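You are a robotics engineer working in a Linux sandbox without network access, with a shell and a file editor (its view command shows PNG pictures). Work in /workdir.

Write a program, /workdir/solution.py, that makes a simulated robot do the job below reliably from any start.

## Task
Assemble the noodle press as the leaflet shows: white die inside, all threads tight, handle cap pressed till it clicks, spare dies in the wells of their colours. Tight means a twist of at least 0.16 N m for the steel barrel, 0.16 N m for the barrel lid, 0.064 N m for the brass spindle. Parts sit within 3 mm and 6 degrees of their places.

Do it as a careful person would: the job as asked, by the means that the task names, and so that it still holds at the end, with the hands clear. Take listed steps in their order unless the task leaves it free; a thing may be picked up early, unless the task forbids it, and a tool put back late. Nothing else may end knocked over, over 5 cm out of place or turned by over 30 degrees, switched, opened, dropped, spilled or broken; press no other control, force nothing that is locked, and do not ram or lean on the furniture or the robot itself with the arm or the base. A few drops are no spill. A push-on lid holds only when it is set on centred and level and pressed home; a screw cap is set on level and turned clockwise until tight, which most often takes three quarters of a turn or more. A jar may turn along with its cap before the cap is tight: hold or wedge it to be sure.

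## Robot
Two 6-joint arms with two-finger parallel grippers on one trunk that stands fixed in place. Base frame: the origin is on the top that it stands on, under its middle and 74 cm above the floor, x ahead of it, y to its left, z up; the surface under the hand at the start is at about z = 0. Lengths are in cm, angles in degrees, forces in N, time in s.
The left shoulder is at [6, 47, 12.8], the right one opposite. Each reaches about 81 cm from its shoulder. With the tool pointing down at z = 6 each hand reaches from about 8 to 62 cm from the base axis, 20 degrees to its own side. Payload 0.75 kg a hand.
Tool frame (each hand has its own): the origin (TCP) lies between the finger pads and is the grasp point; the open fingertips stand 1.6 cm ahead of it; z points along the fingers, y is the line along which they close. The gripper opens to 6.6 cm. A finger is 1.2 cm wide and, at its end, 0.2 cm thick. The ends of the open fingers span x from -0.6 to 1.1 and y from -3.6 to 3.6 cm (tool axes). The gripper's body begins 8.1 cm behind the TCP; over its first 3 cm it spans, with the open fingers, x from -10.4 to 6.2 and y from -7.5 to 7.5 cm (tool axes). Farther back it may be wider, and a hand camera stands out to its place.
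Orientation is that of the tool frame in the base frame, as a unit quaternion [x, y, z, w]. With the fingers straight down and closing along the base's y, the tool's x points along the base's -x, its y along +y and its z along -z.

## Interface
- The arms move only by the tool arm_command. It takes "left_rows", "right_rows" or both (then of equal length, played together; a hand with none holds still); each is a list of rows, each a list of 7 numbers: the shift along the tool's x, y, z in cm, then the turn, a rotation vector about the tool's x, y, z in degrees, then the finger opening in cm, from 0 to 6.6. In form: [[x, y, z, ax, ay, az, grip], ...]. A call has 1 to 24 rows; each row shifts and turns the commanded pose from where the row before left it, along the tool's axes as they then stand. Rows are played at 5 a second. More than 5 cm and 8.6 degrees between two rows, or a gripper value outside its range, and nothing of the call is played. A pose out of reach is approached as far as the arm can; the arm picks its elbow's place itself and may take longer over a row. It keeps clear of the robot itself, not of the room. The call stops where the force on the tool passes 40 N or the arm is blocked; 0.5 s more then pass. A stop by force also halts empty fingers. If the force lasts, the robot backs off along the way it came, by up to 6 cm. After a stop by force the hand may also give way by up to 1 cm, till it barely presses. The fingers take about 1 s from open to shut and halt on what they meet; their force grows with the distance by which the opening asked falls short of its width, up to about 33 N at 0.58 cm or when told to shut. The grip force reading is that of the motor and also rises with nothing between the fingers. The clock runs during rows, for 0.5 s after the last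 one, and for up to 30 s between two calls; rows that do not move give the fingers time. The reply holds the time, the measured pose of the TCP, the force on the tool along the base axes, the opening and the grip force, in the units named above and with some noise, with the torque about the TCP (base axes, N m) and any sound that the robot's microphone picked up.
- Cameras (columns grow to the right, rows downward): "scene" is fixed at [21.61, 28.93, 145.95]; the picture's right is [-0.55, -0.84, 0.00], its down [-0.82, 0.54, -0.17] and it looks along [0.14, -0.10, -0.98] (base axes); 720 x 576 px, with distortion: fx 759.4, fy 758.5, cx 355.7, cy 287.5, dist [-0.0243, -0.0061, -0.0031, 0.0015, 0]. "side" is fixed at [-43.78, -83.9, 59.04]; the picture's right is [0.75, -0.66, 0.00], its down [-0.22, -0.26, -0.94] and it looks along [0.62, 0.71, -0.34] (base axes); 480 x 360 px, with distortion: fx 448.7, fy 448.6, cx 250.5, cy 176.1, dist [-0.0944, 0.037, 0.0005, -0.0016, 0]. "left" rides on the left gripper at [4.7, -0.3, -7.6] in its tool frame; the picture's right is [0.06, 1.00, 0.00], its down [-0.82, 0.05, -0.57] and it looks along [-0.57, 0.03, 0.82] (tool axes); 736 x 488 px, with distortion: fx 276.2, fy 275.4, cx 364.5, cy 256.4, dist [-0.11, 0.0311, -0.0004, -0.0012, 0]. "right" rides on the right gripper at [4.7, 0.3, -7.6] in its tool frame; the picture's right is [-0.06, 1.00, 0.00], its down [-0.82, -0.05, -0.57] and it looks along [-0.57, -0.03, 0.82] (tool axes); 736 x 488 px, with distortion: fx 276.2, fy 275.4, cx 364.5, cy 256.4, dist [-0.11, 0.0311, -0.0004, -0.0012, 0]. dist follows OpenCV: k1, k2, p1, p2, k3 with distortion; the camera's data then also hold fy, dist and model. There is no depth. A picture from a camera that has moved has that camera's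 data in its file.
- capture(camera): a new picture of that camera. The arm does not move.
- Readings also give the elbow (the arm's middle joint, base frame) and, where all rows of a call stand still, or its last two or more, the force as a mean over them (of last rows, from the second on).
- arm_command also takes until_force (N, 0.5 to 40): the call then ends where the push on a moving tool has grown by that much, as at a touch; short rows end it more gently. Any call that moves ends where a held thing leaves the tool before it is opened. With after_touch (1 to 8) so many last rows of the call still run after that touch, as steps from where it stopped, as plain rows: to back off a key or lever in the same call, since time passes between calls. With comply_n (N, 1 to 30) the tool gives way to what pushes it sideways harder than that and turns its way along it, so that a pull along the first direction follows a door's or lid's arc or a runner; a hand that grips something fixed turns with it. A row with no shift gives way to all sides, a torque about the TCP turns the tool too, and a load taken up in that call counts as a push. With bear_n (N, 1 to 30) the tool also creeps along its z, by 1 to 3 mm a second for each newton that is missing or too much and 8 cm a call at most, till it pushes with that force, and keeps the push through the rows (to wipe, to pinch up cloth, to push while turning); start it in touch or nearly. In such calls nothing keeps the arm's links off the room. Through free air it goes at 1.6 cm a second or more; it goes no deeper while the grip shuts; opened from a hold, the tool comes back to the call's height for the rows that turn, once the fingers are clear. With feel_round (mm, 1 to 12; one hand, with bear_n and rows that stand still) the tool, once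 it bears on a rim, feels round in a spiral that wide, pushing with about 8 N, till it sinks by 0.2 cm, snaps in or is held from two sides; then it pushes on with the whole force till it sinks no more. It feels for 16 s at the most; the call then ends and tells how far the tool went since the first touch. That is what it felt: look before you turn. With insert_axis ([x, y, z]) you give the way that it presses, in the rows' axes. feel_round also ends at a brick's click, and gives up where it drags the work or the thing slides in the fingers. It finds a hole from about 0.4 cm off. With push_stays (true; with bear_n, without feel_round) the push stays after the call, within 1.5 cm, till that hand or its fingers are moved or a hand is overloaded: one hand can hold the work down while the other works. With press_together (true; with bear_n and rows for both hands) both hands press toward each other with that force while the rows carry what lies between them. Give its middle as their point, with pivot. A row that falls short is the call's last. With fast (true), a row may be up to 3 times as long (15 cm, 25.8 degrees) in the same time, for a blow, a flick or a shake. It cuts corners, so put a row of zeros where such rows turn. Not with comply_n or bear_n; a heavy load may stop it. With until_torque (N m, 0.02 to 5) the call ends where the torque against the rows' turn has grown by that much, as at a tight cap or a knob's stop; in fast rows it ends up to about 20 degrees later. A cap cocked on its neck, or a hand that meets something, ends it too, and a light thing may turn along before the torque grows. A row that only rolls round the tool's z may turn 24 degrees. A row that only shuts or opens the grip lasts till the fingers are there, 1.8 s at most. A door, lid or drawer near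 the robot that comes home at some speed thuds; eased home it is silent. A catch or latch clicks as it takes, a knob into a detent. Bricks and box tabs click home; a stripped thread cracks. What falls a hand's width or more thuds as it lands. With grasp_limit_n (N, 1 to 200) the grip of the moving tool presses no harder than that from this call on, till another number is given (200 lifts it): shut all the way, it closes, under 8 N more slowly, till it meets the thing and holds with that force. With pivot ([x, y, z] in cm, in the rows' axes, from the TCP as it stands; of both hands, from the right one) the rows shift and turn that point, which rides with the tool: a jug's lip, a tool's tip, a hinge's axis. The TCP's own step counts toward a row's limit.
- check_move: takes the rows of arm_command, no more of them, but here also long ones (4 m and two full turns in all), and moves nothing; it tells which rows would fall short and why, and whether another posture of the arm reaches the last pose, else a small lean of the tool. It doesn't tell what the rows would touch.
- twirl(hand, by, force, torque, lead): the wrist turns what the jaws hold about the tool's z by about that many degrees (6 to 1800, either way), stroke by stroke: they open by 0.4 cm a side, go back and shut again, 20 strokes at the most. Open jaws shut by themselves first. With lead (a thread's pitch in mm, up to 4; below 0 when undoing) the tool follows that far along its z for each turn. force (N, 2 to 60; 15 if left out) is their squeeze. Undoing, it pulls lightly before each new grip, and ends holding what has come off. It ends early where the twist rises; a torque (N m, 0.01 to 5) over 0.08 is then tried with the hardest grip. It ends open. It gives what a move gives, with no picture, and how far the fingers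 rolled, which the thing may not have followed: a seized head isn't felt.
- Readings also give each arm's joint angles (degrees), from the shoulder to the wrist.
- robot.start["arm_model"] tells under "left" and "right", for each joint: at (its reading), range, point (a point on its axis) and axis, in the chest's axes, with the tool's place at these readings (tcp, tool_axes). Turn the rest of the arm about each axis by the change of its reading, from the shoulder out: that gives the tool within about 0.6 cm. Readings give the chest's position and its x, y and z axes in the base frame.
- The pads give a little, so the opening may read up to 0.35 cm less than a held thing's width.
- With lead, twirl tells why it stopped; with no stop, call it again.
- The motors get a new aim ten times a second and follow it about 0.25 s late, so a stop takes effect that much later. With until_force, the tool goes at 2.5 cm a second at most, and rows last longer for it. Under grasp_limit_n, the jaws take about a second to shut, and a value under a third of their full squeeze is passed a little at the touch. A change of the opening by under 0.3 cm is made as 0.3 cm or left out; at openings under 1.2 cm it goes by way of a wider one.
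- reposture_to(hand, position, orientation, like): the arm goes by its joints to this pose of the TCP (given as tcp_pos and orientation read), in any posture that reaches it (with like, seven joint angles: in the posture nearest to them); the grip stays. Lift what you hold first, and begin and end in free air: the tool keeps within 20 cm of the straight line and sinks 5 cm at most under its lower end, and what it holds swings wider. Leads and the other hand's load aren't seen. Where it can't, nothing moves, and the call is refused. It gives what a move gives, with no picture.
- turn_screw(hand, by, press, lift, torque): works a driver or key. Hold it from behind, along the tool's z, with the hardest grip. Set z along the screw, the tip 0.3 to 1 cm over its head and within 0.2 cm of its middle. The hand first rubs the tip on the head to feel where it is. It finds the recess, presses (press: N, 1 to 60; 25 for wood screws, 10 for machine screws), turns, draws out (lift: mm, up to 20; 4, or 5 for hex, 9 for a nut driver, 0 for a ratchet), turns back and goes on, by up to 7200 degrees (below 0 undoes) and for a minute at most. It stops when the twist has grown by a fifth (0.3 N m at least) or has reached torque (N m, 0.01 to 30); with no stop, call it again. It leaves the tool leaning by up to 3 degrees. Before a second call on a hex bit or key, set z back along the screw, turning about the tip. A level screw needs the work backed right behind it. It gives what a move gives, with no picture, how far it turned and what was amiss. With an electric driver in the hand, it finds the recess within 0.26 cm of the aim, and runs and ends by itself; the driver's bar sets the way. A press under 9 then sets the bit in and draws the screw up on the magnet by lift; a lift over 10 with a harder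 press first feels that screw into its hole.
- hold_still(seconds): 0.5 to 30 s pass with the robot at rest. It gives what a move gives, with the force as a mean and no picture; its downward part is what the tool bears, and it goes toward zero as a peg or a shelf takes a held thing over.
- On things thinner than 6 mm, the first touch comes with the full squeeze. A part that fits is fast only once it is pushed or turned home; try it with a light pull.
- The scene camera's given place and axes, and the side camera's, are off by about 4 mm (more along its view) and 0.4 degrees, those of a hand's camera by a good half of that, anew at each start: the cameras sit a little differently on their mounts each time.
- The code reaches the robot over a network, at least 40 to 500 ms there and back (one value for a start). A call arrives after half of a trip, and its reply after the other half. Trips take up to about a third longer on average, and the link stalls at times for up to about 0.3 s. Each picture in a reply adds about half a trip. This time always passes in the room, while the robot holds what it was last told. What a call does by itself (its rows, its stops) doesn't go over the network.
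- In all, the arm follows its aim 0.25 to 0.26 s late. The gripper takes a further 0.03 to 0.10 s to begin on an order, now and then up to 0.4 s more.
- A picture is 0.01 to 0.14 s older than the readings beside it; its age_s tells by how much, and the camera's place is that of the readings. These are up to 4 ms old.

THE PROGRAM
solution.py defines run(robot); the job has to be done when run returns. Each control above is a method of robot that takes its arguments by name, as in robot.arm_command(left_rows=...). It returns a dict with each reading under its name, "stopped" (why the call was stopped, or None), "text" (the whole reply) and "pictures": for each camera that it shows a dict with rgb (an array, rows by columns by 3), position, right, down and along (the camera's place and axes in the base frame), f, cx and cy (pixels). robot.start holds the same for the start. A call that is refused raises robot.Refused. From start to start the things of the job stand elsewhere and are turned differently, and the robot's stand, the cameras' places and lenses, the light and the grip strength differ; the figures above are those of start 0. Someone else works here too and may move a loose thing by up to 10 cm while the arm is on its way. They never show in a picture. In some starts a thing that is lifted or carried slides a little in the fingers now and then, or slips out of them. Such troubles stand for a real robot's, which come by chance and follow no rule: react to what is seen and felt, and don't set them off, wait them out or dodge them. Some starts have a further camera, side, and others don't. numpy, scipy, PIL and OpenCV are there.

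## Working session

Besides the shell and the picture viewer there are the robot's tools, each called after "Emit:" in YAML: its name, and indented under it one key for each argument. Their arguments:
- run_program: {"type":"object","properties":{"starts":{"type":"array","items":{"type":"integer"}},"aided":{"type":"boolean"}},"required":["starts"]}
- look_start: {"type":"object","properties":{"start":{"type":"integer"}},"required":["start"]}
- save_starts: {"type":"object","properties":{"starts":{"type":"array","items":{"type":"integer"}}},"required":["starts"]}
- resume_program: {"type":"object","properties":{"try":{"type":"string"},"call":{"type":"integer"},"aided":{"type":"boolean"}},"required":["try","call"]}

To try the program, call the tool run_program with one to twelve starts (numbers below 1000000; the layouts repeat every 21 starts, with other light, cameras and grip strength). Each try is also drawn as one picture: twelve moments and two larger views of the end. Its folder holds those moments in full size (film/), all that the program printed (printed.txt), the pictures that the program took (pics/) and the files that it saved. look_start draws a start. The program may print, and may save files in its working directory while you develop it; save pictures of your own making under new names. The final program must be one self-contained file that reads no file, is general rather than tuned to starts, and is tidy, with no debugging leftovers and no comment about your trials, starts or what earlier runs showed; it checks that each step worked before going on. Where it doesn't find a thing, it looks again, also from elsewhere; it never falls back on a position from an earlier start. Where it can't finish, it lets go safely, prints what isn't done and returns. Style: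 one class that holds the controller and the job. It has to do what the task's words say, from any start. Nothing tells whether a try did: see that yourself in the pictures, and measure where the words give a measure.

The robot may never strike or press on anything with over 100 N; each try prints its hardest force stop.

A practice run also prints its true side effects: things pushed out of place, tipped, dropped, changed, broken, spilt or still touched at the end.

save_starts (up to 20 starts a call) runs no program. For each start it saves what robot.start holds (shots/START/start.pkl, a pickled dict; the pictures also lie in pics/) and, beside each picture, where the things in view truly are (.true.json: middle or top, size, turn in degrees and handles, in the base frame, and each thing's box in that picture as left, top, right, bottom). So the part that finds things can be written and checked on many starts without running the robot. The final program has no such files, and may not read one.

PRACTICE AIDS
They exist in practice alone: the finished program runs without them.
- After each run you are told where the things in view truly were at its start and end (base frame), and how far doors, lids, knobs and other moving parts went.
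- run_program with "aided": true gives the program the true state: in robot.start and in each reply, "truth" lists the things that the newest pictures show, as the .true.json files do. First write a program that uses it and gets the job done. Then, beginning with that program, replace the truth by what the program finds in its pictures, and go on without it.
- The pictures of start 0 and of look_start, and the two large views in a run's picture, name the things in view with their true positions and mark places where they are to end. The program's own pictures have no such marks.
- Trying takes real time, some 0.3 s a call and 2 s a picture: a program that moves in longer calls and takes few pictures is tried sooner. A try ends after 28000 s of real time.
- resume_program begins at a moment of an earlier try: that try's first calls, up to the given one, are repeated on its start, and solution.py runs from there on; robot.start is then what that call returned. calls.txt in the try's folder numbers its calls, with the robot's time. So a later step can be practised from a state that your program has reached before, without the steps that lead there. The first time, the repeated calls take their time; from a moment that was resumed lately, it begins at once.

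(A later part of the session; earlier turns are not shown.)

Emit:
resume_program:
  try: "018_start9"
  call: 728
  aided: true

```text
start 9: the program ran to its end; ended at 1790 s after 115 calls; force stops 0; side effects: np spindle is still touched; picture: runs/020_start9/film.png
truly, at the start (base frame, cm): noodle bowl middle [40.6, 27.3, 3.3], turned 174.0 degrees; steel pillar middle [31.5, 24.8, 4.7], turned -90.0 degrees; steel pillar middle [48.5, 40.6, 4.7], turned -15.0 degrees; press bridge middle [36.7, 44.1, 2.1], turned 52.0 degrees; white noodle die middle [16.8, 36.2, 1.7], turned 122.0 degrees; red noodle die middle [23.0, 10.3, 2.0], turned -58.0 degrees; green noodle die middle [30.6, -15.8, 2.0], turned 24.0 degrees; yellow noodle die middle [49.8, -7.0, 2.0], turned -173.0 degrees; orange piston middle [25.9, 31.3, 3.1], turned -89.0 degrees; cross handle middle [26.3, -23.0, 1.8], turned -167.0 degrees; steel barrel middle [19.5, 23.0, 4.1], turned 172.0 degrees; barrel lid middle [22.5, 2.7, 2.4], turned 83.0 degrees; brass spindle middle [34.5, -5.2, 2.5], turned -7.0 degrees; handle cap middle [36.6, -24.0, 2.0], turned -180.0 degrees; pastry board middle [34.5, 8.8, 1.7], turned -90.0 degrees; press foot middle [39.1, 8.8, 2.6], turned -90.0 degrees
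truly, at the end (base frame, cm): noodle bowl middle [42.1, 8.7, 4.7], turned 95.0 degrees; steel pillar middle [42.8, 16.4, 6.3], turned -35.0 degrees; steel pillar middle [41.3, 1.3, 6.3], turned 33.0 degrees; press bridge middle [42.1, 8.8, 9.6], turned 79.0 degrees; red noodle die middle [23.0, 10.3, 2.0], turned -58.0 degrees; green noodle die middle [30.6, -15.8, 2.0], turned 24.0 degrees; yellow noodle die middle [49.8, -7.0, 2.0], turned -173.0 degrees; cross handle middle [26.3, -23.0, 1.8], turned -167.0 degrees; steel barrel middle [42.1, 8.8, 12.7], turned -22.0 degrees; barrel lid middle [42.1, 8.8, 15.9], turned -156.0 degrees; brass spindle middle [42.1, 8.8, 18.2], turned -145.0 degrees; handle cap middle [36.6, -24.0, 2.0], turned -180.0 degrees; press foot middle [39.2, 8.8, 2.6], turned -90.0 degrees; yellow t-shirt middle [31.6, -41.2, 1.2], its own corners (two of the hem, then the upper outer ends) [[19.1, -34.1, 0.2], [20.4, -33.8, 1.2], [29.2, -42.2, 1.6], [29.7, -43.8, 0.5]], the middle of its top edge [21.8, -48.3, 0.9], 25% lying open; pastry board middle [34.5, 8.8, 1.7], turned -90.0 degrees; noodle press leaflet middle [61.9, 38.8, 13.3], turned -90.0 degrees
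real 445 robot 1790 calls 843
```

```bash
cd /workdir && cat src/a_geometry.py src/b_parts.py
```

```text
"""Assembles the noodle press with two soft arms, guided by their hand cameras.

Lengths are in cm and angles in degrees.  A pose is a 4 x 4 matrix in the base frame.
"""
from functools import cache
from itertools import product
from types import SimpleNamespace as Record

import cv2
import numpy as np
from scipy.optimize import least_squares
from scipy.spatial.transform import Rotation


# ---------------------------------------------------------------- poses

def turn(axis, angle):
    """Pose, or stack of poses, turned about the x (0), y (1) or z (2) axis."""
    a = np.radians(angle)
    i, j = (axis + 1) % 3, (axis + 2) % 3
    T = np.tile(np.eye(4), np.shape(a) + (1, 1))
    T[..., i, i] = T[..., j, j] = np.cos(a)
    T[..., j, i], T[..., i, j] = np.sin(a), -np.sin(a)
    return T


def rx(angle):
    return turn(0, angle)


def ry(angle):
    return turn(1, angle)


def rz(angle):
    return turn(2, angle)


def shift(x=0.0, y=0.0, z=0.0):
    T = np.eye(4)
    T[:3, 3] = x, y, z
    return T


def nudge(step):
    """Pose of a shift and a rotation vector."""
    T = shift(*step[:3])
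    T[:3, :3] = cv2.Rodrigues(np.radians(np.array(step[3:], float)))[0]
    return T


def step_of(T):
    """Shift and rotation vector of a pose."""
    return np.concatenate([T[..., :3, 3], Rotation.from_matrix(T[..., :3, :3]).as_rotvec(degrees=True)], -1)


def inv(T):
    return np.linalg.inv(T)


def apply(T, points):
    return np.asarray(points, float) @ np.swapaxes(T[..., :3, :3], -1, -2) + (
        T[..., None, :3, 3] if np.ndim(points) > 1 else T[..., :3, 3])


def norm(v):
    return np.linalg.norm(v, axis=-1)


def unit(v):
    return v / (norm(v)[..., None] + 1e-12)


def wrap(angle, period=360):
    return (angle + period / 2) % period - period / 2


def heading(v):
    return np.degrees(np.arctan2(v[..., 1], v[..., 0]))


def tilt(T):
    """Angle between a pose's z and the vertical."""
    return np.degrees(np.arccos(np.clip(T[..., 2, 2], -1, 1)))


def about(point, T):
    """The motion T, carried out about a point with the base's axes."""
    return shift(*point) @ T @ shift(*-np.asarray(point))


def between(A, B, share):
    """Pose that far along the straight way from A to B."""
    return A @ nudge(share * step_of(inv(A) @ B))


DOWN = ry(180)


# ---------------------------------------------------------------- solids

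def lathe(outline, at=np.eye(4), mute=()):
    """Solid of revolution; its (r, z) outline runs counter-clockwise.  Muted corners show no edge."""
    a = np.array(outline, float)
    b = np.roll(a, -1, 0)
    along = unit(b - a)
    normal = np.stack([along[:, 1], -along[:, 0]], 1)
    shown = a[:, 0] > 0
    shown[list(mute)] = False
    middle = (a[:, 1].min() + a[:, 1].max()) / 2
    return Record(at=at, back=inv(at), a=a, b=b, normal=normal, shown=shown, real=a[:, 0] + b[:, 0] > 0,
                  sharp=(normal * np.roll(normal, 1, 0)).sum(1) < 0.9, centre=np.array([0, 0, middle]),
                  radius=np.hypot(a[:, 0], a[:, 1] - middle).max(),
                  edges=lathe_edges, hides=lathe_hides, gap=lathe_gap, corners=lathe_corners)


def lathe_edges(s, eye, step):
    points, ways, outs = [np.zeros((0, 3))], [np.zeros((0, 3))], [np.zeros((0, 3))]
    for i in np.flatnonzero(s.shown):
        r, z = s.a[i]
        count = int(np.clip(2 * np.pi * r / step, 10, 120))
        angle = (np.arange(count) + 0.37 * i) * 2 * np.pi / count
        c, n, one = np.cos(angle), np.sin(angle), np.ones(count)
        to_eye = np.stack([eye[0] * c + eye[1] * n - r, (eye[2] - z) * one], 1)
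        before, after = to_eye @ s.normal[i - 1] > 0, to_eye @ s.normal[i] > 0
        keep = before | after if s.sharp[i] else before != after
        out = unit(s.normal[i - 1] + s.normal[i])
        points.append(np.stack([r * c, r * n, z * one], 1)[keep])
        ways.append(np.stack([-n, c, 0 * one], 1)[keep])
        outs.append(np.stack([out[0] * c, out[0] * n, out[1] * one], 1)[keep])
    for a, b, out in zip(s.a, s.b, s.normal):
        count = int(norm(b - a) / step + 0.7)
        if out[0] < 0.05 or not count:
            continue
        c = (a[0] - out[1] * (eye[2] - a[1]) / out[0]) / (norm(eye[:2]) + 1e-9)
        for side in (-1, 1) if abs(c) < 1 else ():
            angle = np.arctan2(eye[1], eye[0]) + side * np.arccos(c)
            plane = np.array([[np.cos(angle), np.sin(angle), 0], [0, 0, 1]])
            points.append((a + np.outer((np.arange(count) + 0.5) / count, b - a)) @ plane)
            ways.append(np.tile(unit(b - a) @ plane, (count, 1)))
            outs.append(np.tile(out @ plane, (count, 1)))
    return np.vstack(points), np.vstack(ways), np.vstack(outs)


def lathe_hides(s, points, eye):
    (x, y, z), (dx, dy, dz) = points.T[:, :, None], (eye - points).T[:, :, None]
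    a, b = s.a[s.real], s.b[s.real]
    flat = np.abs(a[:, 1] - b[:, 1]) < 1e-6
    with np.errstate(all='ignore'):
        t = (a[flat, 1] - z) / dz
        r = np.hypot(x + t * dx, y + t * dy)
        hit = ((t > 0) & (t < 1) & ((r - a[flat, 0]) * (r - b[flat, 0]) <= 0)).any(1)
        a, b = a[~flat], b[~flat]
        slope = (b[:, 0] - a[:, 0]) / (b[:, 1] - a[:, 1])
        r, dr = a[:, 0] + slope * (z - a[:, 1]), slope * dz
        square, linear = dx * dx + dy * dy - dr * dr, x * dx + y * dy - r * dr
        root = np.sqrt(linear ** 2 - square * (x * x + y * y - r * r))
        for t in ((-linear - root) / square, (-linear + root) / square):
            hit |= ((t > 0) & (t < 1) & ((z + t * dz - a[:, 1]) * (z + t * dz - b[:, 1]) <= 0)).any(1)
    return hit


def lathe_gap(s, points):
    a, way = s.a[s.real], (s.b - s.a)[s.real]
    d = np.stack([norm(points[:, :2]), points[:, 2]], 1)[:, None] - a
    gap = norm(d - np.clip((d * way).sum(2) / (way * way).sum(1), 0, 1)[..., None] * way).min(1)
    crossed = ((d[..., 1] < 0) != (d[..., 1] < way[:, 1])) & (
        (d[..., 0] * way[:, 1] - d[..., 1] * way[:, 0]) * way[:, 1] < 0)
    return np.where(crossed.sum(1) % 2, -gap, gap)


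def lathe_corners(s):
    rings = [apply(rz(np.arange(0, 360, 45 if r < 1.4 else 18)), [r, 0, z]) for r, z in s.a if r > 0]
    return np.vstack(rings)


def prism(polygon, low, high, at=np.eye(4), mute=(), floor=True):
    """Convex prism over a counter-clockwise polygon.  Muted sides show no edge."""
    a = np.array(polygon, float)
    b = np.roll(a, -1, 0)
    along = unit(b - a)
    normal = np.stack([along[:, 1], -along[:, 0], 0 * along[:, 0]], 1)
    shown = np.ones(len(a), bool)
    shown[list(mute)] = False
    return Record(at=at, back=inv(at), a=a, b=b, z=(low, high), shown=shown, floor=floor,
                  planes=np.vstack([normal, [[0, 0, -1], [0, 0, 1]]]),
                  offsets=np.r_[(normal[:, :2] * a).sum(1), -low, high],
                  centre=np.r_[a.mean(0), (low + high) / 2],
                  radius=np.hypot(norm(a - a.mean(0)).max(), (high - low) / 2),
                  edges=prism_edges, hides=prism_hides, gap=prism_gap, corners=prism_corners)


def prism_edges(s, eye, step):
    front = s.planes @ eye > s.offsets
    lines = []
    for i in np.flatnonzero(s.shown):
        for cap in (-2, -1) if s.floor else (-1,):
            if front[i] or front[cap]:
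                lines.append((np.r_[s.a[i], s.z[cap]], np.r_[s.b[i], s.z[cap]], s.planes[i] + s.planes[cap]))
        j = (i - 1) % len(s.a)
        if s.shown[j] and (front[i] != front[j] or front[i] and s.planes[i] @ s.planes[j] < 0.7):
            lines.append((np.r_[s.a[i], s.z[0]], np.r_[s.a[i], s.z[1]], s.planes[i] + s.planes[j]))
    a, b, out = np.reshape(lines, (-1, 3, 3)).transpose(1, 0, 2)
    counts = (norm(b - a) / step + 0.6).astype(int)
    line = np.repeat(np.arange(len(a)), counts)
    share = (np.arange(len(line)) - (np.cumsum(counts) - counts)[line] + 0.5) / counts[line]
    return a[line] + share[:, None] * (b - a)[line], unit(b - a)[line], unit(out)[line]


def prism_hides(s, points, eye):
    gap, rate = s.offsets - points @ s.planes.T, (eye - points) @ s.planes.T
    t = gap / np.where(np.abs(rate) < 1e-9, 1e-9, rate)
    return np.where(rate < -1e-9, t, 0).max(1, initial=0) < np.where(rate >= -1e-9, t, 1).min(1, initial=1)


def prism_gap(s, points):
    return (points @ s.planes.T - s.offsets).max(1)


def prism_corners(s):
    return np.array([np.r_[corner, z] for corner in s.a for z in s.z])


def rectangle(x0, x1, y0, y1, radius=0):
    corners = (x1 - radius, y1 - radius), (x0 + radius, y1 - radius), (x0 + radius, y0 + radius), (x1 - radius, y0 + radius)
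    return [(x + radius * np.cos(a), y + radius * np.sin(a)) for k, (x, y) in enumerate(corners)
            for a in np.radians(90 * k + np.linspace(0, 90, 5 if radius else 1))]


def hexagon(radius):
    return [(radius * np.cos(a), radius * np.sin(a)) for a in np.radians(np.arange(30, 390, 60))]


def posed(thing, T):
    """The thing as it would be at the pose T."""
    return Record(**{**vars(thing), 'T': T})


def corners(thing):
    """Points on a thing's corners and rims, in its own frame."""
    return np.vstack([apply(s.at, s.corners(s)) for s in thing.shape])


def gaps(things, points, far=4.0):
    """Distance of each point from the nearest of the things, up to far."""
    flat = points.reshape(-1, 3)
    gap = np.full(len(flat), float(far))
    for thing in things:
        for s in thing.shape:
            centre = apply(thing.T @ s.at, s.centre)
            near = np.flatnonzero(((flat - centre) ** 2).sum(1) < (s.radius + far) ** 2)
            if len(near):
                gap[near] = np.minimum(gap[near], s.gap(s, apply(s.back @ inv(thing.T), flat[near])))
    return gap.reshape(points.shape[:-1])


def hidden(things, points, eye):
    """Which points lie behind any of the things, as seen from eye."""
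    out = np.zeros(len(points), bool)
    way = eye - points
    length = (way * way).sum(1)
    for thing in things:
        for s in thing.shape:
            to_centre = apply(thing.T @ s.at, s.centre) - points
            share = np.clip((to_centre * way).sum(1) / length, 0, 1)
            near = np.flatnonzero((norm(share[:, None] * way - to_centre) < s.radius) & ~out)
            if len(near):
                back = s.back @ inv(thing.T)
                out[near] = s.hides(s, apply(back, points[near]), apply(back, eye))
    return out


def edges(thing, eye, step):
    """Points on the edges of a thing that face eye, their directions, and points just off the surface."""
    found = []
    for s in thing.shape:
        T = thing.T @ s.at
        points, ways, outs = s.edges(s, apply(inv(T), eye), step)
        points = apply(T, points)
        found.append((points, ways @ T[:3, :3].T, points + 0.02 * outs @ T[:3, :3].T + 0.05 * unit(eye - points)))
    return [np.vstack(column) for column in zip(*found)]


# ---------------------------------------------------------------- the press and its parts

PLATE = 1.38            # height of the foot's plate
SPAN = 7.6              # from the press's axis to each pillar
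WELLS = {'red': (-8.8, 6.6), 'green': (-8.8, 0), 'yellow': (-8.8, -6.6)}
ROD = [(0, 1.2), (0.44, 1.2), (0.44, 2.6), (0.57, 2.6), (0.57, 5.62), (0.39, 5.8), (0, 5.8)]
SHAFT = [(0, 0), (0.39, 0), (0.58, 0.27), (0.58, 2.65), (1.28, 2.65), (1.28, 3.8)]
TIP = [(0.39, 4.95), (0.39, 5.7), (0.29, 5.85), (0, 5.85)]

# Each thread's lead per turn, and the torque to be read at the end: what is asked, with a margin for the wrist's friction.
THREADS = {'barrel': (0.3, 0.28), 'lid': (0.3, 0.28), 'spindle': (0.175, 0.17)}

# Each shape stands on its origin, the way up that it has in the press; the foot's origin is on the press's axis.
SHAPES = {
    'board': [prism(rectangle(-17, 17, -37, 37), 0, 1.2, floor=False)],
    'foot': [prism(rectangle(-11.8, 6, -9.98, 9.98, 1.8), 0, 1.24, floor=False),
             lathe([(3.01, PLATE), (3.25, PLATE), (3.25, 1.77), (3.01, 1.77)]),
             *[lathe([(0.62, PLATE), (1.26, PLATE), (1.26, 2.66), (0.62, 2.66)], shift(0, y), mute=[0])
               for y in (-SPAN, SPAN)],
             *[lathe([(0, PLATE), (2.51, PLATE), (2.51, 1.85), (2.26, 1.85), (2.26, 1.44), (0, 1.44)], shift(*xy))
               for xy in WELLS.values()]],
    'holder': [lathe([(0.6, 0), (1.25, 0), (1.25, 2.2), (0.6, 2.2)], mute=[0])],
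    'bowl': [lathe([(0, 0), (2.72, 0), (2.77, 0.25), (3.99, 1.17), (4.99, 2.47), (5.51, 3.97), (5.32, 4.1),
                    (4.69, 2.57), (3.69, 1.37), (2.44, 0.55), (0, 0.55)])],
    'pillar': [lathe([(0, 0), (0.38, 0), (0.51, 0.25), (0.51, 1.19), (0.9, 1.19), (0.9, 5.71), (0.51, 5.71),
                      (0.51, 6.65), (0.38, 6.9), (0, 6.9)])],
    'bridge': [lathe([(1.68, 0), (3.1, 0), (3.1, 1.07), (2.46, 1.07), (2.46, 1.76), (2.26, 1.76), (2.26, 1.05),
                      (1.68, 1.05)]),
               *[lathe([(0.57, 0), (1.5, 0), (1.5, 1.07), (0.57, 1.07)], shift(x)) for x in (-SPAN, SPAN)],
               *[prism(rectangle(x, x + 4, -1.17, 1.17), 0, 1.071, mute=[1, 3]) for x in (-6.7, 2.7)]],
    'die': [lathe([(0, 0), (2, 0), (2.1, 0.1), (2.1, 1.5), (2, 1.6), (0, 1.6)], mute=[4])],
    'barrel': [lathe([(2.55, 0), (2.9, 0), (2.9, 1.12), (2.5, 1.32), (2.5, 5.8), (2.26, 5.8), (2.26, 0.9),
                      (2.55, 0.9)])],
    'piston': [lathe([(0, 0), (2, 0), (2.1, 0.1), (2.1, 0.78), (0.69, 0.78), (0.69, 3.66), (0.6, 3.8), (0, 3.8)])],
    'lid': [lathe([(2.55, 0), (2.9, 0), (2.9, 1.3), (2.7, 1.5), (1.2, 1.5), (1.2, 2.3), (0.77, 2.3), (0.77, 0.85),
                   (2.55, 0.85)], mute=[7])],
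    'spindle': [lathe([*SHAFT, (0.7, 3.8), (0.7, 4.95), *TIP], mute=[2, 3])],
    'hexagon': [lathe([*SHAFT, (0, 3.8)], mute=[2, 3]), prism(hexagon(0.755), 3.8, 4.95), lathe([(0, 4.95), *TIP])],
    'handle': [lathe([(0.74, 0), (1.25, 0), (1.25, 1.2), (0.74, 1.2)], mute=[0]),
               *[lathe(ROD, shift(z=0.6) @ ry(a), mute=[1]) for a in (-90, 90)]],
    'cap': [lathe([(0, 0), (1, 0), (1, 1.2), (0.7, 1.5), (0, 1.5)])],
}

# Colours as the logarithms of green over red and blue over red.
TINTS = {'steel': (0.04, 0.04), 'white': (0.04, 0.04), 'black': (0, 0), 'wood': (-0.33, -0.87), 'brass': (-0.26, -1.13),
         'orange': (-0.54, -1.37), 'red': (-0.88, -0.97), 'green': (0.55, 0.14), 'yellow': (-0.07, -0.95)}
PARTS = [('bowl', 'white'), ('bridge', 'steel'), ('barrel', 'steel'), ('lid', 'steel'), ('die', 'white'), ('die', 'red'),
         ('die', 'green'), ('die', 'yellow'), ('piston', 'orange'), ('handle', 'steel'), ('cap', 'black'),
         ('spindle', 'brass'), *3 * [('holder', 'wood')], *2 * [('pillar', 'steel')]]
ROUND = ('bowl', 'pillar', 'die', 'barrel', 'piston', 'lid', 'spindle', 'cap', 'holder')


def thing(kind, T=None, tint=None):
    return Record(kind=kind, tint=tint, name=tint + ' die' if kind == 'die' and tint else kind, shape=SHAPES[kind], T=T,
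                  placed=False)


def fixture(name, *solids, T=np.eye(4)):
    return Record(kind=name, name=name, shape=list(solids), T=T)


def surroundings(board):
    """What the arms keep out of, round a board at that pose."""
    return [fixture('walls', prism(rectangle(-80, 60, 52.5, 90), 0, 90), prism(rectangle(37, 60, -80, 80), 0, 90), T=board),
            fixture('leaflet', prism([(17.4, 0), (37.4, 0), (37.4, 27.5)], -52, -8.5, rx(90)), T=board),
            fixture('cloth', prism(rectangle(-15.5, 8.5, -60, -43.5), 0, 2.5), T=board)]


TABLE = fixture('table', prism(rectangle(-60, 100, -90, 90), -20, 0))
POST = fixture('post', lathe([(0, 0), (6, 0), (6, 4), (3.5, 10), (3.5, 90), (0, 90)]))
```

```bash
cd /workdir && cat src/c_vision.py src/d_search.py src/e_arm.py src/f_grips.py
```

```text
# ---------------------------------------------------------------- pictures

def make_view(picture):
    u, _, vt = np.linalg.svd(np.array([picture['right'], picture['down'], picture['along']], float).T)
    T = shift(*picture['position'])
    T[:3, :3] = u @ vt
    image = cv2.GaussianBlur(picture['rgb'].astype(np.float32), (0, 0), 0.6)
    return Record(T=T, image=image, free=np.ones(image.shape[:2], np.uint8),
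                  focal=np.array([picture['f'], picture.get('fy', picture['f'])]),
                  centre=np.array([picture['cx'], picture['cy']]),
                  lens=np.array(picture.get('dist', np.zeros(5)), float))


def pixels(view, points):
    """Where points of the base frame show in a view."""
    local = apply(inv(view.T), points)
    depth = np.maximum(local[..., 2], 1e-3)
    x, y = local[..., 0] / depth, local[..., 1] / depth
    k1, k2, p1, p2, k3 = view.lens
    r2 = np.minimum(x * x + y * y, 9)
    gain = 1 + r2 * (k1 + r2 * (k2 + r2 * k3))
    return np.stack([x * gain + 2 * p1 * x * y + p2 * (r2 + 2 * x * x),
                     y * gain + p1 * (r2 + 2 * y * y) + 2 * p2 * x * y], -1) * view.focal + view.centre


def shown(view, uv):
    """Which pixels lie in the picture and off the fingers."""
    size = np.array(view.free.shape[::-1])
    at = np.clip(uv, 0, size - 1).round().astype(int)
    return ((uv > 3) & (uv < size - 4)).all(-1) & (view.free[at[..., 1], at[..., 0]] > 0)


def worth(view, points):
    """How well a view shows things that stand at these points: 1 from near and above, 0 not at all."""
    way = view.T[:3, 3] - points
    near = np.clip((48 - norm(way)) / 18, 0, 1)
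    steep = np.clip((unit(way)[..., 2] - 0.55) / 0.25, 0, 1)
    return near * steep * shown(view, pixels(view, points)) * shown(view, pixels(view, points + [0, 0, 4]))


def sample(image, uv):
    return cv2.remap(image, np.clip(uv, -1e4, 1e4).astype(np.float32), None, cv2.INTER_CUBIC,
                     borderMode=cv2.BORDER_REPLICATE)


def outline(view, things, hiders=(), spacing=4):
    """The edge points of things that a view shows, with their pixels and the edges' normals there."""
    eye = view.T[:3, 3]
    found = [edges(t, eye, spacing * norm(t.T[:3, 3] - eye) / view.focal[0]) for t in things]
    points, ways, off = (np.vstack(column) for column in zip(*found))
    uv = pixels(view, points)
    keep = shown(view, uv)
    keep[keep] = ~hidden([*things, *hiders], off[keep], eye)
    along = unit(pixels(view, points[keep] + 0.01 * ways[keep]) - uv[keep])
    return points[keep], uv[keep], np.stack([-along[:, 1], along[:, 0]], 1)


def edge_peaks(view, uv, normals, reach):
    """Offsets and strengths of the clearest picture edges along each normal."""
    offsets = np.arange(-reach - 1, reach + 1.1, 0.5)
    line = uv[:, None] + offsets[:, None] * normals[:, None]
    side = (normals[:, ::-1] * [1.2, -1.2])[:, None]
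    left, middle, right = (sample(view.image, line + k * side) for k in (-1, 0, 1))
    mean = (left + middle + right) / 3
    across = np.sqrt(((mean[:, 2:] - mean[:, :-2]) ** 2).mean(2))
    along = np.sqrt(((right - left)[:, 2:-2] ** 2).mean(2)) / 2.4
    a, b, c = across[:, :-2], across[:, 1:-1], across[:, 2:]
    peak = (b > a) & (b >= c)
    where = np.where(peak, offsets[2:-2] + 0.25 * (a - c) / np.minimum(a - 2 * b + c, -1e-6), 0)
    contrast = np.maximum(b - 1.5 * along, 0) / (2 + 0.03 * mean[:, 2:-2].mean(2))
    strength = peak * contrast ** 2 / (1 + contrast ** 2) * (1 + 0.15 * np.log1p(contrast))
    best = np.argsort(-strength, 1)[:, :4]
    return np.take_along_axis(where, best, 1), np.take_along_axis(strength, best, 1)


def match(where, strength, expected, blur):
    """For each model edge, the offset of the picture edge near it and the trust in that."""
    weight = strength * np.exp(-0.5 * ((where - expected[:, None]) / blur) ** 2)
    total = weight.sum(1)
    return (weight * where).sum(1) / (total + 1e-9), total / (total + 0.15)


def fit(things, views, frame, spread, hiders=(), blurs=(4, 2.5, 1.5, 1, 0.7), start=np.zeros(6)):
    """Moves things as one till their edges lie on those of the views.

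    spread tells how far they may be off, as a shift and a turn in frame.  The result holds the
    motion, the share of edges that were matched, their count and the fit's information matrix.
    """
    prior = np.diag(1 / np.array(spread, float) ** 2)
    step, axes = np.array(start, float), frame[:3, :3]
    for blur in blurs:
        motion = frame @ nudge(step) @ inv(frame)
        moved = [posed(t, motion @ t.T) for t in things]
        rows = []
        for view in views:
            points, uv, normals = outline(view, moved, hiders)
            if len(points):
                slope = np.stack([((pixels(view, points + 1e-3 * a) - uv) * normals).sum(1) for a in axes.T], 1) / 1e-3
                lever = apply(inv(frame), points) - step[:3]
                rows.append((np.hstack([slope, np.radians(np.cross(lever, slope))]),
                             *edge_peaks(view, uv, normals, int(2.5 * blur + 1))))
        if not rows:
            return Record(motion=np.eye(4), step=step, score=0, count=0, information=prior)
        slopes, where, strength = (np.vstack(column) for column in zip(*rows))
        change = np.zeros(6)
        for _ in range(6):
            offset, trust = match(where, strength, slopes @ change, blur)
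            weighted = slopes.T * trust / (2 * blur) ** 2
            change = np.linalg.solve(weighted @ slopes + prior, weighted @ offset - prior @ step)
        step = step + change
    trust = match(where, strength, slopes @ change, 0.8)[1]
    return Record(motion=frame @ nudge(step) @ inv(frame), step=step, score=trust.mean(), count=len(trust),
                  information=weighted @ slopes + prior)


def edge_field(image):
    """Per pixel, the direction of the edge through it (doubled, as a vector) times its clearness."""
    gx, gy = (cv2.Sobel(image, cv2.CV_32F, *order, scale=0.125) for order in ((1, 0), (0, 1)))
    field = np.stack([(gx * gx - gy * gy).mean(2), (2 * gx * gy).mean(2)], -1)
    return field / ((gx * gx + gy * gy).mean(2) + (2 + 0.03 * image.mean(2)) ** 2)[..., None]


def aim_view(view, things, reach):
    """Turns a view whose direction is up to reach pixels off, so that it meets the things' edges."""
    field = cv2.GaussianBlur(edge_field(view.image) * view.free[..., None], (0, 0), 2)
    field = np.pad(field, ((reach, reach), (reach, reach), (0, 0)))
    best = -np.inf
    for roll in np.arange(-8, 8.1, 2):
        _, uv, normals = outline(posed(view, view.T @ rz(roll)), things, spacing=6)
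        votes = np.zeros((2 * reach + 1, 2 * reach + 1), np.float32)
        for (u, v), (c, s) in zip(uv.round().astype(int), normals):
            votes += field[v:v + 2 * reach + 1, u:u + 2 * reach + 1] @ np.float32([c * c - s * s, 2 * c * s])
        if len(uv) and votes.max() > best:
            best, seen = votes.max(), (roll, uv.mean(0), np.unravel_index(votes.argmax(), votes.shape))
    if best > -np.inf:
        roll, middle, (v, u) = seen
        was, now = (unit(np.r_[(p - view.centre) / view.focal, 1]) for p in (middle, middle + [u - reach, v - reach]))
        view.T = view.T @ rz(roll) @ nudge(np.r_[0, 0, 0, np.degrees(np.cross(now, was))])


def largest_patch(mask):
    """The convex hull of the largest patch in a mask."""
    mask = cv2.morphologyEx(np.uint8(mask), cv2.MORPH_OPEN, np.ones((3, 3)))
    hull = np.zeros_like(mask)
    patches = cv2.findContours(mask, cv2.RETR_EXTERNAL, cv2.CHAIN_APPROX_SIMPLE)[0]
    if patches:
        cv2.fillConvexPoly(hull, cv2.convexHull(max(patches, key=cv2.contourArea)), 1)
    return hull > 0


# ---------------------------------------------------------------- finding parts

CELL, LAYER = 0.2, 0.4


def edge_volume(views, low, high, top):
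    """For each height, how well the views agree on a level edge at each place, and its direction."""
    grid = np.stack(np.meshgrid(np.arange(low[0], high[0], CELL), np.arange(low[1], high[1], CELL), [0.0],
                                indexing='ij'), -1)[:, :, 0]
    heights = np.arange(0, top, LAYER)
    field = np.zeros((len(heights), 2, *grid.shape[:2]), np.float32)
    weights = np.full((len(heights), 1, *grid.shape[:2]), 0.4, np.float32)
    for view in views:
        useful = np.argwhere(worth(view, grid[::5, ::5]) > 0) * 5
        if not len(useful):
            continue
        rows, columns = (slice(max(a - 15, 0), b + 15) for a, b in zip(useful.min(0), useful.max(0)))
        patch, image = grid[rows, columns], cv2.GaussianBlur(view.image, (0, 0), 0.8)
        way = view.T[:3, 3] - patch
        weight = np.clip((48 - norm(way)) / 18, 0, 1) * np.clip((unit(way)[..., 2] - 0.5) / 0.3, 0, 1)
        for k, z in enumerate(heights):
            uv = pixels(view, patch + [0, 0, z])
            seen = weight * cv2.erode(np.uint8(shown(view, uv)), np.ones((3, 3)))
            field[k, :, rows, columns] += edge_field(sample(image, uv)).transpose(2, 0, 1) * seen
            weights[k, 0, rows, columns] += seen
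    return Record(grid=grid, field=field / weights)


def stance_scores(volume, part):
    """How well the part, shifted to each cell of the volume, matches the edges there."""
    eye = np.array([0.1, 0.2, 300])
    points, ways, off = edges(part, eye, 0.45)
    keep = ~hidden([part], off, eye) & (norm(ways[:, :2]) > 0.6)
    size = volume.grid.shape[:2]
    scores = np.zeros(size, np.float32)
    cells = np.round(points[keep] / [CELL, CELL, LAYER]).astype(int)
    for (i, j, k), (c, s) in zip(cells, unit(ways[keep, :2])):
        if 0 <= k < len(volume.field):
            here = tuple(slice(max(-d, 0), max(n - max(d, 0), 0)) for d, n in zip((i, j), size))
            there = tuple(slice(max(d, 0), max(n + min(d, 0), 0)) for d, n in zip((i, j), size))
            scores[here] += np.float32(c * c - s * s) * volume.field[k, 0][there]
            scores[here] -= np.float32(2 * c * s) * volume.field[k, 1][there]
    return scores / max(len(cells), 1)


def stances(kind, board_yaw):
    """The ways in which a part may be turned as it lies about: flat, or propped on the board's edge."""
    if kind in ('bridge', 'handle'):
        return [rz(a) for a in range(0, 180, 6)]
    if kind in ('pillar', 'spindle'):
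        return [rz(0), *(rz(a) @ ry(90) for a in range(0, 180 if kind == 'pillar' else 360, 12))]
    if kind in ('die', 'piston', 'lid', 'barrel'):
        return [rz(0), *(rz(board_yaw + a) @ ry(lean) for a in range(0, 360, 90) for lean in (17, 30))]
    return [rz(0)]


def resting(part, height):
    """The part's pose when it is lowered onto a level at that height."""
    return shift(z=height - apply(part.T, corners(part))[:, 2].min()) @ part.T


def explain(volume, known):
    """Takes the edges of a known thing out of the volume."""
    near = norm(volume.grid[..., :2] - centre(known)[:2]) < norm(corners(known)).max() + 1
    for k, layer in enumerate(volume.field):
        layer[:, near] *= np.min([gaps([known], volume.grid[near] + [0, 0, k * LAYER + dz], 1) for dz in (-0.6, 0, 0.6)], 0) > 0.3


def without(view, known):
    """A copy of the view that is blind along the edges of known things."""
    view = Record(**{**vars(view), 'free': view.free.copy()})
    for u, v in outline(view, known, spacing=2.5)[1].round().astype(int).tolist():
        cv2.circle(view.free, (u, v), 2, 0, -1)
    return view


def candidates(volume, kind, turns, levels, count):
    """Places where a part best matches the volume, each with its likeliest poses.

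    levels are pairs of a height on which the part may rest and the cells where it may do so.
    """
    poses, scores = [], []
    for R, (level, cells) in product(turns, levels):
        if cells.any():
            poses.append(resting(thing(kind, R @ shift(z=-middle(kind))), level))
            scores.append(stance_scores(volume, thing(kind, poses[-1])) * cells)
    scores, found = np.array(scores), []
    best = scores.max(0)
    while len(found) < count and best.max() > 0.12:
        near = norm(volume.grid - volume.grid[np.unravel_index(best.argmax(), best.shape)]) < 1.6
        local = scores[:, near]
        found.append([shift(*volume.grid[near][local[k].argmax()]) @ poses[k] for k in np.argsort(-local.max(1))[:4]])
        best[near] = -1
    return found


def locate(part, poses, views, known):
    """The best fit of a part to the views from any of these poses, and its score."""
    if part.kind == 'handle':
        poses = [poses[0] @ about((0, 0, 0.6), rx(roll)) for roll in (0, 45, 90, -45)]
    if part.kind == 'spindle':
        poses = [*poses, about(centre(posed(part, poses[0])), rz(180)) @ poses[0]]
    best = 0, None
    for T in poses:
        point = centre(posed(part, T))
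        seen = best_views(views, point)
        found = fit([posed(part, T)], seen, shift(*point), [0.4, 0.4, 0.4, 10, 10, 10], known)
        if found.score > best[0] and found.count > 25:
            best = found.score, levelled(part.kind, found.motion @ T)
        if found.score < 0.3 and T is poses[0]:
            break
    return best


def has_tint(part, views, hiders):
    red, green, blue = colour(part, views, hiders) + 1
    miss = {name: norm(np.log([green / red, blue / red]) - tint) for name, tint in TINTS.items()}
    if part.kind == 'die':
        return min(('white', 'orange', *WELLS), key=miss.get) == part.tint and miss[part.tint] < 0.6
    return miss[part.tint] < (0.55 if part.kind == 'handle' else 0.4) and (part.tint != 'black' or green < 115)


@cache
def middle(kind):
    return corners(thing(kind))[:, 2].max() / 2


def centre(part):
    return apply(part.T, [0, 0, middle(part.kind)])


def levelled(kind, T):
    """The same pose of a round part, turned about its own axis till its y is level."""
    if kind not in ROUND:
        return T @ about((0, 0, 0.6), rx(180)) if kind == 'handle' and tilt(T) > 90 else T
    if kind == 'pillar' and tilt(T) > 90:
        T = T @ about((0, 0, middle(kind)), rx(180))
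    return shift(*T[:3, 3]) @ rz(heading(T[:3, 2]) if tilt(T) > 1e-3 else 0) @ ry(tilt(T))


def best_views(views, point, count=6):
    values = np.array([worth(view, point[None])[0] / norm(view.T[:3, 3] - point) for view in views])
    return [views[k] for k in np.argsort(-values)[:count] if values[k] > 0]


def colour(part, views, hiders=()):
    """The median colour of a part's upward faces."""
    points, ways = [], np.arange(0, 360, 20)
    for s in part.shape[:1]:
        for a, b, normal in zip(s.a[s.real], s.b[s.real], s.normal[s.real]):
            for share in (np.arange(int(norm(b - a) / 0.3)) + 0.5) / max(int(norm(b - a) / 0.3), 1):
                r, z = a + share * (b - a) + 0.03 * normal
                ring = part.T @ s.at @ rz(ways)
                points.append(apply(ring, [r, 0, z])[ring[:, 2, :3] @ [normal[0], 0, normal[1]] > 0.5])
    points, colours = np.vstack(points), [np.zeros((0, 3))]
    for view in views:
        uv = pixels(view, points)
        keep = shown(view, uv) & ~hidden([part, *hiders], points, view.T[:3, 3])
        if keep.any():
            colours.append(sample(view.image, uv[keep][None])[0])
    colours = np.vstack(colours)
    return np.median(colours, 0) if len(colours) else np.zeros(3)


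# ---------------------------------------------------------------- arm and hand

OPEN = 6.6
TIPS = 1.6              # how far the fingertips stand ahead of the TCP
LOWEST = np.array([-110, -60, 11, -100, 14, -168])
HIGHEST = np.array([110, 77, 152, 100, 120, 168])
STIFFNESS = np.array([43, 265, 227, 10.4, 37, 10.4]) * 100 * np.radians(1) ** 2     # N cm a degree, for each degree

# How far an arm's joints, its camera's mount and its base may be off what is read.
DOUBTS = (2, 1.5, 1.5, 4, 4, 4), (0.13, 0.13, 0.28, 0.2, 0.2, 0.2), (0.25, 0.25, 0.2, 0.4, 0.4, 0.01)

# Corners of a shut finger, on the side of +y.
FINGER = np.array([(-0.3, 0, 1.6), (0.9, 0, 1.6), (-0.3, 0.3, 1.6), (0.9, 0.3, 1.6),
                   (-2.8, 0, -5.5), (2.8, 0, -5.5), (-2.8, 4.2, -5.5), (2.8, 4.2, -5.5),
                   (-2.8, 0, -8.1), (2.8, 0, -8.1), (-2.8, 4.2, -8.1), (2.8, 4.2, -8.1)])


def links(arm, q):
    """Poses of elbow, wrist and tool at the joint angles q."""
    q = np.moveaxis(q, -1, 0)
    elbow = arm.root @ rz(q[0]) @ ry(q[1]) @ shift(z=arm.lengths[0])
    wrist = elbow @ ry(q[2]) @ shift(z=arm.lengths[1])
    return elbow, wrist, wrist @ rz(q[3]) @ ry(q[4]) @ rz(q[5]) @ shift(z=arm.lengths[2])


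def forward(arm, q):
    return links(arm, q)[2]


def inverse(arm, T):
    """Joint angles of a tool pose, with the elbow up; a pose out of reach gets a straight arm."""
    upper, fore, hand = arm.lengths
    T = inv(arm.root) @ T
    way = T[..., :3, 3] - hand * T[..., :3, 2]
    bend = np.arccos(np.clip((norm(way) ** 2 - upper ** 2 - fore ** 2) / (2 * upper * fore), -1, 1))
    lift = np.arctan2(norm(way[..., :2]), way[..., 2]) - np.arctan2(fore * np.sin(bend), upper + fore * np.cos(bend))
    rest = ry(-np.degrees(lift + bend)) @ rz(-heading(way)) @ T
    return np.degrees(np.stack([np.radians(heading(way)), lift, bend, np.arctan2(rest[..., 1, 2], rest[..., 0, 2]),
                                np.arccos(np.clip(rest[..., 2, 2], -1, 1)),
                                np.arctan2(rest[..., 2, 1], -rest[..., 2, 0])], -1))


def strain(arm, T):
    """How awkward a true tool pose is for the arm; infinite where it is out of reach."""
    q = inverse(arm, T) - arm.offset
    room = np.minimum(q - LOWEST, HIGHEST - q)
    cost = (np.maximum(1 - room / [20, 10, 16, 60, 20, 40], 0) ** 2).sum(-1)
    return np.where((room > 0).all(-1), cost, np.inf)


def block(corner, other, spacing):
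    return np.array(list(product(*[np.linspace(a, b, int(np.ceil(abs(b - a) / spacing)) + 1)
                                   for a, b in zip(corner, other)])))


def hand_balls(width):
    """Balls (x, y, z, radius) that fill the hand, in the tool frame, with a margin that grows from the tips back."""
    finger = []
    for z in (1.5, 1.1, 0.5, -0.3, -1.3, -2.5, -4, -5.5, -7):
        low, high, thick = (np.interp(-z, [-TIPS, 5.5], FINGER[rows, axis]) for rows, axis in (([0, 4], 0), ([1, 5], 0), ([2, 6], 1)))
        radius = min(thick / 2, TIPS - z, 1.0)
        for x, y in product(np.linspace(low + radius, high - radius, 3), (radius, thick - radius)):
            finger.append((x, y + width / 2, z, radius))
    body = np.vstack([block((-2.2, -4.2, -9.4), (2.2, 4.2, -12), 2.2), block((-9.1, -1.2, -9.6), (-4, 1.2, -12), 2.6),
                      block((4.9, -0.8, -7.6), (4.9, 0.8, -9), 2)])
    wrist = [(0, 0, z, 3.8) for z in (-14, -17, -20)]
    balls = np.vstack([finger, np.array(finger) * [1, -1, 1, 1], np.c_[body, np.full(len(body), 1.4)], wrist])
    balls[:, 3] += np.clip(0.05 * (1 - balls[:, 2]), 0, 0.5)
    return balls


def finger_mask(view, width):
    """Which pixels of a hand's camera, posed in the tool frame, are free of the fingers."""
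    free = np.ones(view.free.shape, np.uint8)
    for side in (-1, 1):
        points = (FINGER + [0, width / 2, 0]) * [1, side, 1]
        points = np.vstack([np.linspace(a, b, 16) for a, b in product(points[:4], points[4:])])
        local = apply(inv(view.T), points)
        uv = pixels(view, points[norm(local[:, :2]) < 3 * local[:, 2]])
        cv2.fillConvexPoly(free, cv2.convexHull(uv.astype(np.int32)), 0)
    return cv2.erode(free, np.ones((5, 5), np.uint8))


def trail(arm, q, play):
    """How far the joints' aims have to lead their angles; play runs from -1 to 1 with the way each joint turns."""
    load = 43 * np.sin(np.radians(q[1])) + 30 * np.sin(np.radians(q[1] + q[2]))
    sag = np.array([0, 0.5 - 0.023 * load, 0.2, 0.25, 0, 0])
    friction = np.array([0.16, 0.35 + 0.011 * load, 0.4, 0.2, 0.3, 0.25])
    return sag + arm.bias + play * np.maximum(friction + arm.drag, 0)


def joint_line(a, b):
    return np.linspace(a, b, int(np.abs((b - a) * [1, 1, 1, 0.5, 0.5, 0.3]).max() / 1.2) + 2)


def straight_line(arm, A, B):
    step = step_of(inv(A) @ B)
    count = int(max(norm(step[:3]) / 0.5, norm(step[3:]) / 2)) + 2
    return inverse(arm, np.array([A @ nudge(share * step) for share in np.linspace(0, 1, count)]))


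# ---------------------------------------------------------------- grips

def grips(site, width, reach, leans, cost=0.0, aside=0.25):
    """Ways to close the fingers along the y of a site on a part, with their tips reach beyond it."""
    return [Record(T=site @ ry(lean) @ DOWN @ shift(-aside, 0, reach - TIPS), width=width, cost=cost + (lean / 60) ** 2)
            for lean in leans]


def leans(most, step=15):
    return np.arange(-most, most + 1, step)


GRIPS = {
    'bowl': [g for a in (0, 180) for g in grips(shift(0, 5.0, 3.3) @ rx(-18) @ rz(a), 0.4, 0.7, leans(30))],
    'pillar': [*grips(shift(z=4.9), 1.8, 1.1, leans(30)), *grips(shift(z=4.7), 1.8, 0.4, leans(90), 0.2)],
    'bridge': [g for a in range(-90, 90, 30) for g in grips(shift(z=1.5) @ rz(90 + a), 4.9, 0.35, [0], abs(a) / 100)
               + grips(shift(z=1.62) @ rz(90 + a), 4.9, 0.3, [-15, 15], 0.3 + abs(a) / 100)],
    'die': [*grips(shift(z=1.3), 4.2, 0.42, [0]), *grips(shift(z=1.35), 4.2, 0.25, leans(30), 0.1),
            *grips(shift(z=1), 4.2, 0.3, leans(45), 0.3)],
    'barrel': grips(shift(z=4.3), 5, 1.3, leans(45)),
    'piston': grips(shift(z=3.3), 1.4, 0.5, leans(30)) + grips(shift(z=2.8), 1.4, 0.6, leans(45), 0.3),
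    'lid': [*grips(shift(z=0.7), 5.8, 0.5, [0]), *grips(shift(z=0.85), 5.8, 0.25, leans(45), 0.1),
            *grips(shift(z=2), 2.39, 0.36, [0], 0.6), *grips(shift(z=2.1), 2.39, 0.3, [-15, 15], 0.7)],
    'spindle': grips(shift(z=3.25), 2.56, 0.5, leans(90, 10)),
    'handle': [*grips(shift(z=0.65), 2.5, 0.5, [0]), *grips(shift(z=0.8), 2.5, 0.3, leans(30), 0.1)],
    'cap': [*grips(shift(z=0.75), 2, 0.55, [0]), *grips(shift(z=0.85), 2, 0.3, leans(45), 0.1)],
}

TWISTS = {kind: grips(shift(z=z), width, reach, leans(24, 8), aside=0.1)
          for kind, z, width, reach in (('barrel', 4.3, 5, 1.3), ('lid', 0.65, 5.8, 0.45), ('spindle', 3.2, 2.56, 0.55))}


def symmetries(kind):
    """The turns that leave a part as it was."""
    turns = rz(np.arange(0, 360, 15 if kind in ROUND else 180))
    if kind in ('pillar', 'handle'):
        return np.vstack([turns, turns @ about((0, 0, middle(kind)), rx(180))])
    return turns


def eased(arm, T):
    """The tool pose T, leaning about its fingertips as little as brings it well within reach."""
    tips = apply(T, [0, 0, TIPS])
    outward = rz(heading(tips - arm.shoulder))
    for lean in range(0, 40, 2):
        leaned = about(tips, outward @ ry(-lean) @ inv(outward)) @ T
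        if inverse(arm, leaned)[2] - arm.offset[2] > LOWEST[2] + 6:
            return leaned
    return T


def opening(grip):
    return min(grip.width + 1.4, OPEN)


def lies(kind):
    """The ways in which a part may be set down on a level."""
    if kind == 'spindle':
        return rz(np.arange(0, 360, 30)) @ ry(90)
    if kind == 'pillar':
        return np.array([rz(0), *(rz(np.arange(0, 180, 30)) @ ry(90))])
    return rz(np.arange(0, 180, 180 if kind in ROUND else 30))
```

```bash
cd /workdir && grep -v "view" runs/020_start9/log.txt | cut -c1-170 | head -150
```

```text
[730 1566s] stroke 300 lean 0.17 [ -46.48   47.88   31.27   -0.93  100.05 -133.89]
[731 1568s] arm_command stopped in row 5 (left hand): the torque grew by the amount asked; the commanded pose is now the measured one | stopped in row 5 (left hand): the 
[731 1568s] tw 85 12.37 miss 72.68 z 18.87 [ 0.18  0.1  -0.04] 2.47
[732 1570s] tw 14.87 14.65 miss 0.24 z 18.94 [-0.07  0.01  0.  ] 2.47
[733 1571s] tw 17.37 17.20 miss 0.16 z 18.86 [-0.07  0.01  0.02] 2.47
[734 1572s] tw 19.87 19.68 miss 0.19 z 18.86 [-0.08 -0.03  0.03] 2.47
[735 1573s] tw 22.37 22.16 miss 0.20 z 18.87 [-0.08 -0.04  0.  ] 2.47
[737 1580s] tw 107.37 107.28 miss 0.07 z 18.85 [-0.25  0.06  0.  ] 2.47
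[739 1586s] tw 192.37 192.20 miss 0.16 z 18.96 [-0.1  -0.06 -0.02] 2.47
[741 1592s] tw 277.37 277.01 miss 0.34 z 18.79 [-0.08 -0.04  0.  ] 2.47
[742 1597s] tw 300 299.66 miss 0.34 z 18.76 [0.06 0.02 0.02] 2.47
[746 1602s] truth brass spindle [42.0, 8.9, 18.2] 96.00 0
[752 1620s] grip spindle -0.11 [-0.04  0.01  0.23 -0.14 -0.24 -0.05]
[752 1620s] stroke 300 lean 0.28 [ -46.47   48.21   30.1    -0.93  101.01 -133.9 ]
[754 1630s] tw 85 85.07 miss -0.07 z 19.14 [-0.13  0.01  0.02] 2.45
[756 1637s] tw 170 169.96 miss 0.01 z 19.11 [0.14 0.22 0.  ] 2.47
[758 1646s] tw 255 254.97 miss 0.04 z 19.08 [ 0.3   0.17 -0.02] 2.47
[759 1650s] tw 300 299.89 miss 0.14 z 19.04 [-0.05 -0.05  0.01] 2.47
[763 1655s] truth brass spindle [42.0, 8.8, 18.0] 157.00 0
[768 1673s] grip spindle -0.08 [ 0.02 -0.05  0.26  0.18 -0.07 -0.12]
[768 1673s] stroke 300 lean 0.20 [ -46.51   47.96   30.88   -0.81  100.13 -133.98]
[770 1679s] tw 85 84.93 miss -0.01 z 18.93 [0.04 0.13 0.03] 2.48
[771 1681s] arm_command stopped in row 4 (left hand): the torque grew by the amount asked; the commanded pose is now the measured one | stopped in row 4 (left hand): the 
[771 1681s] tw 170 91.00 miss 78.91 z 18.93 [-0.22  0.01  0.  ] 2.48
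[772 1682s] tw 93.50 93.29 miss 0.20 z 18.93 [-0.01  0.02 -0.04] 2.48
[773 1683s] tw 96.00 95.94 miss 0.04 z 18.93 [0.11 0.14 0.02] 2.48
[774 1684s] tw 98.50 98.35 miss 0.14 z 18.95 [ 0.01 -0.11  0.03] 2.48
[775 1686s] tw 101.00 100.89 miss 0.11 z 18.93 [-0.05 -0.14  0.01] 2.48
[777 1692s] arm_command stopped in row 1 (left hand): the torque grew by the amount asked; the commanded pose is now the measured one | stopped in row 1 (left hand): the 
[777 1692s] tw 186.00 185.77 miss 0.30 z 18.88 [0.12 0.25 0.04] 2.48
[778 1694s] tw 188.27 188.53 miss -0.23 z 18.91 [-0.01 -0.03 -0.01] 2.48
[779 1695s] tw 190.77 190.98 miss -0.18 z 18.90 [-0.05  0.07  0.04] 2.48
[780 1696s] tw 193.27 193.59 miss -0.31 z 18.88 [-0.11  0.07  0.02] 2.48
[781 1697s] tw 195.77 195.97 miss -0.19 z 18.88 [ 0.06 -0.05  0.  ] 2.48
[782 1703s] arm_command stopped in row 21 (left hand): the torque grew by the amount asked; the commanded pose is now the measured one | stopped in row 21 (left hand): th
[782 1703s] tw 280.77 270.09 miss 10.79 z 18.84 [ 0.11 -0.01 -0.04] 2.48
[783 1704s] tw 272.59 271.81 miss 0.84 z 18.88 [-0.2  -0.14  0.  ] 2.48
[784 1705s] tw 275.09 274.44 miss 0.67 z 18.87 [ 0.   -0.04  0.01] 2.48
[785 1706s] tw 277.59 277.20 miss 0.40 z 18.92 [-0.02 -0.02  0.06] 2.48
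[786 1708s] tw 280.09 279.28 miss 0.83 z 18.87 [-0.03 -0.02  0.04] 2.48
[787 1710s] arm_command stopped in row 5 (left hand): the torque grew by the amount asked; the commanded pose is now the measured one | stopped in row 5 (left hand): the 
[787 1710s] tw 300 292.99 miss 7.00 z 18.81 [ 0.09 -0.01 -0.03] 2.48
[788 1711s] tw 295.49 294.52 miss 0.92 z 18.86 [0.08 0.03 0.27] 2.48
[789 1712s] tw 289.49 289.93 miss -0.40 z 18.81 [ 0.03  0.01 -0.1 ] 2.48
[793 1717s] truth brass spindle [42.0, 8.9, 17.9] -133.00 0
[793 1717s] tight 895.49
[793 1717s] CHECKPOINT s8
[801 1734s] grip spindle -0.09 [-0.01  0.03  0.19  0.03 -0.07  0.15]
[802 1735s] a 0.00 miss 0.11 0.04 18.95 2.47
[803 1736s] a -2.50 miss -0.31 -0.04 18.96 2.47
[804 1738s] a -5.00 miss -0.51 -0.09 18.95 2.47
[805 1739s] a -7.50 miss -0.21 -0.05 18.97 2.47
[806 1741s] a -10.00 miss -0.25 -0.07 19.00 2.47
[807 1742s] a -12.50 miss -0.32 -0.06 18.99 2.47
[808 1743s] a -15.00 miss -0.22 -0.06 19.00 2.47
[809 1744s] a -17.50 miss -0.25 -0.08 18.97 2.47
[810 1746s] a -20.00 miss -0.26 -0.07 18.97 2.47
[811 1747s] a -22.50 miss -0.12 0.03 18.98 2.47
[812 1748s] a -25.00 miss -0.22 -0.05 18.97 2.47
[813 1749s] a -25.00 miss 0.05 0.01 18.99 2.47
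[814 1751s] a -22.50 miss 0.14 0.01 19.00 2.47
[815 1752s] a -20.00 miss 0.13 0.04 18.97 2.47
[816 1753s] a -17.50 miss 0.12 0.07 18.98 2.47
[817 1754s] a -15.00 miss 0.17 0.02 19.00 2.47
[818 1756s] a -12.50 miss 0.30 0.10 18.98 2.47
[819 1757s] a -10.00 miss 0.24 0.12 18.98 2.47
[820 1758s] a -7.50 miss 0.51 0.06 18.96 2.47
[821 1760s] a -5.00 miss 0.33 0.07 19.01 2.47
[822 1761s] a -2.50 miss 0.40 0.08 18.94 2.47
[823 1762s] a 0.00 miss 0.50 0.07 18.97 2.47
[824 1764s] a 2.50 miss 0.28 0.03 18.98 2.47
[825 1765s] a 5.00 miss 0.99 0.29 18.94 2.47
[826 1767s] a 7.50 miss 0.43 0.14 19.06 2.47
[827 1768s] a 10.00 miss 1.17 0.30 19.07 2.47
[828 1770s] a 12.50 miss 1.19 0.33 19.08 2.47
[829 1771s] a 15.00 miss 1.10 0.31 19.12 2.47
[830 1772s] a 17.50 miss 1.71 0.38 19.12 2.47
[831 1774s] a 20.00 miss 1.35 0.36 19.13 2.45
[832 1775s] a 22.50 miss 1.32 0.25 19.15 2.47
[833 1777s] a 25.00 miss 1.32 0.28 19.16 2.48
[834 1778s] a 27.50 miss 1.38 0.29 19.16 2.48
[835 1780s] a 30.00 miss 0.86 0.22 19.15 2.45
[836 1781s] a 32.50 miss 0.86 0.26 19.15 2.47
[837 1782s] a 35.00 miss 1.24 0.26 19.14 2.47
[838 1784s] a 37.50 miss 1.34 0.35 19.13 2.47
[839 1785s] a 40.00 miss 1.55 0.48 19.12 2.47
[840 1787s] a 42.50 miss 1.79 0.53 19.12 2.47
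[841 1788s] a 45.00 miss 1.33 0.39 19.12 2.47
[842 1790s] a 47.50 miss 1.25 0.33 19.11 2.47
[843 1790s] truth brass spindle [42.1, 8.8, 18.2] -145.00 0
[843 1790s] truth press bridge [42.1, 8.8, 9.6] 79.00 0
```

```bash
cd /workdir && grep -n "tight" runs/016_start9/log.txt; grep -B32 "tight" runs/016_start9/log.txt | grep -v view | cut -c1-130
```

```text
(no output)
```

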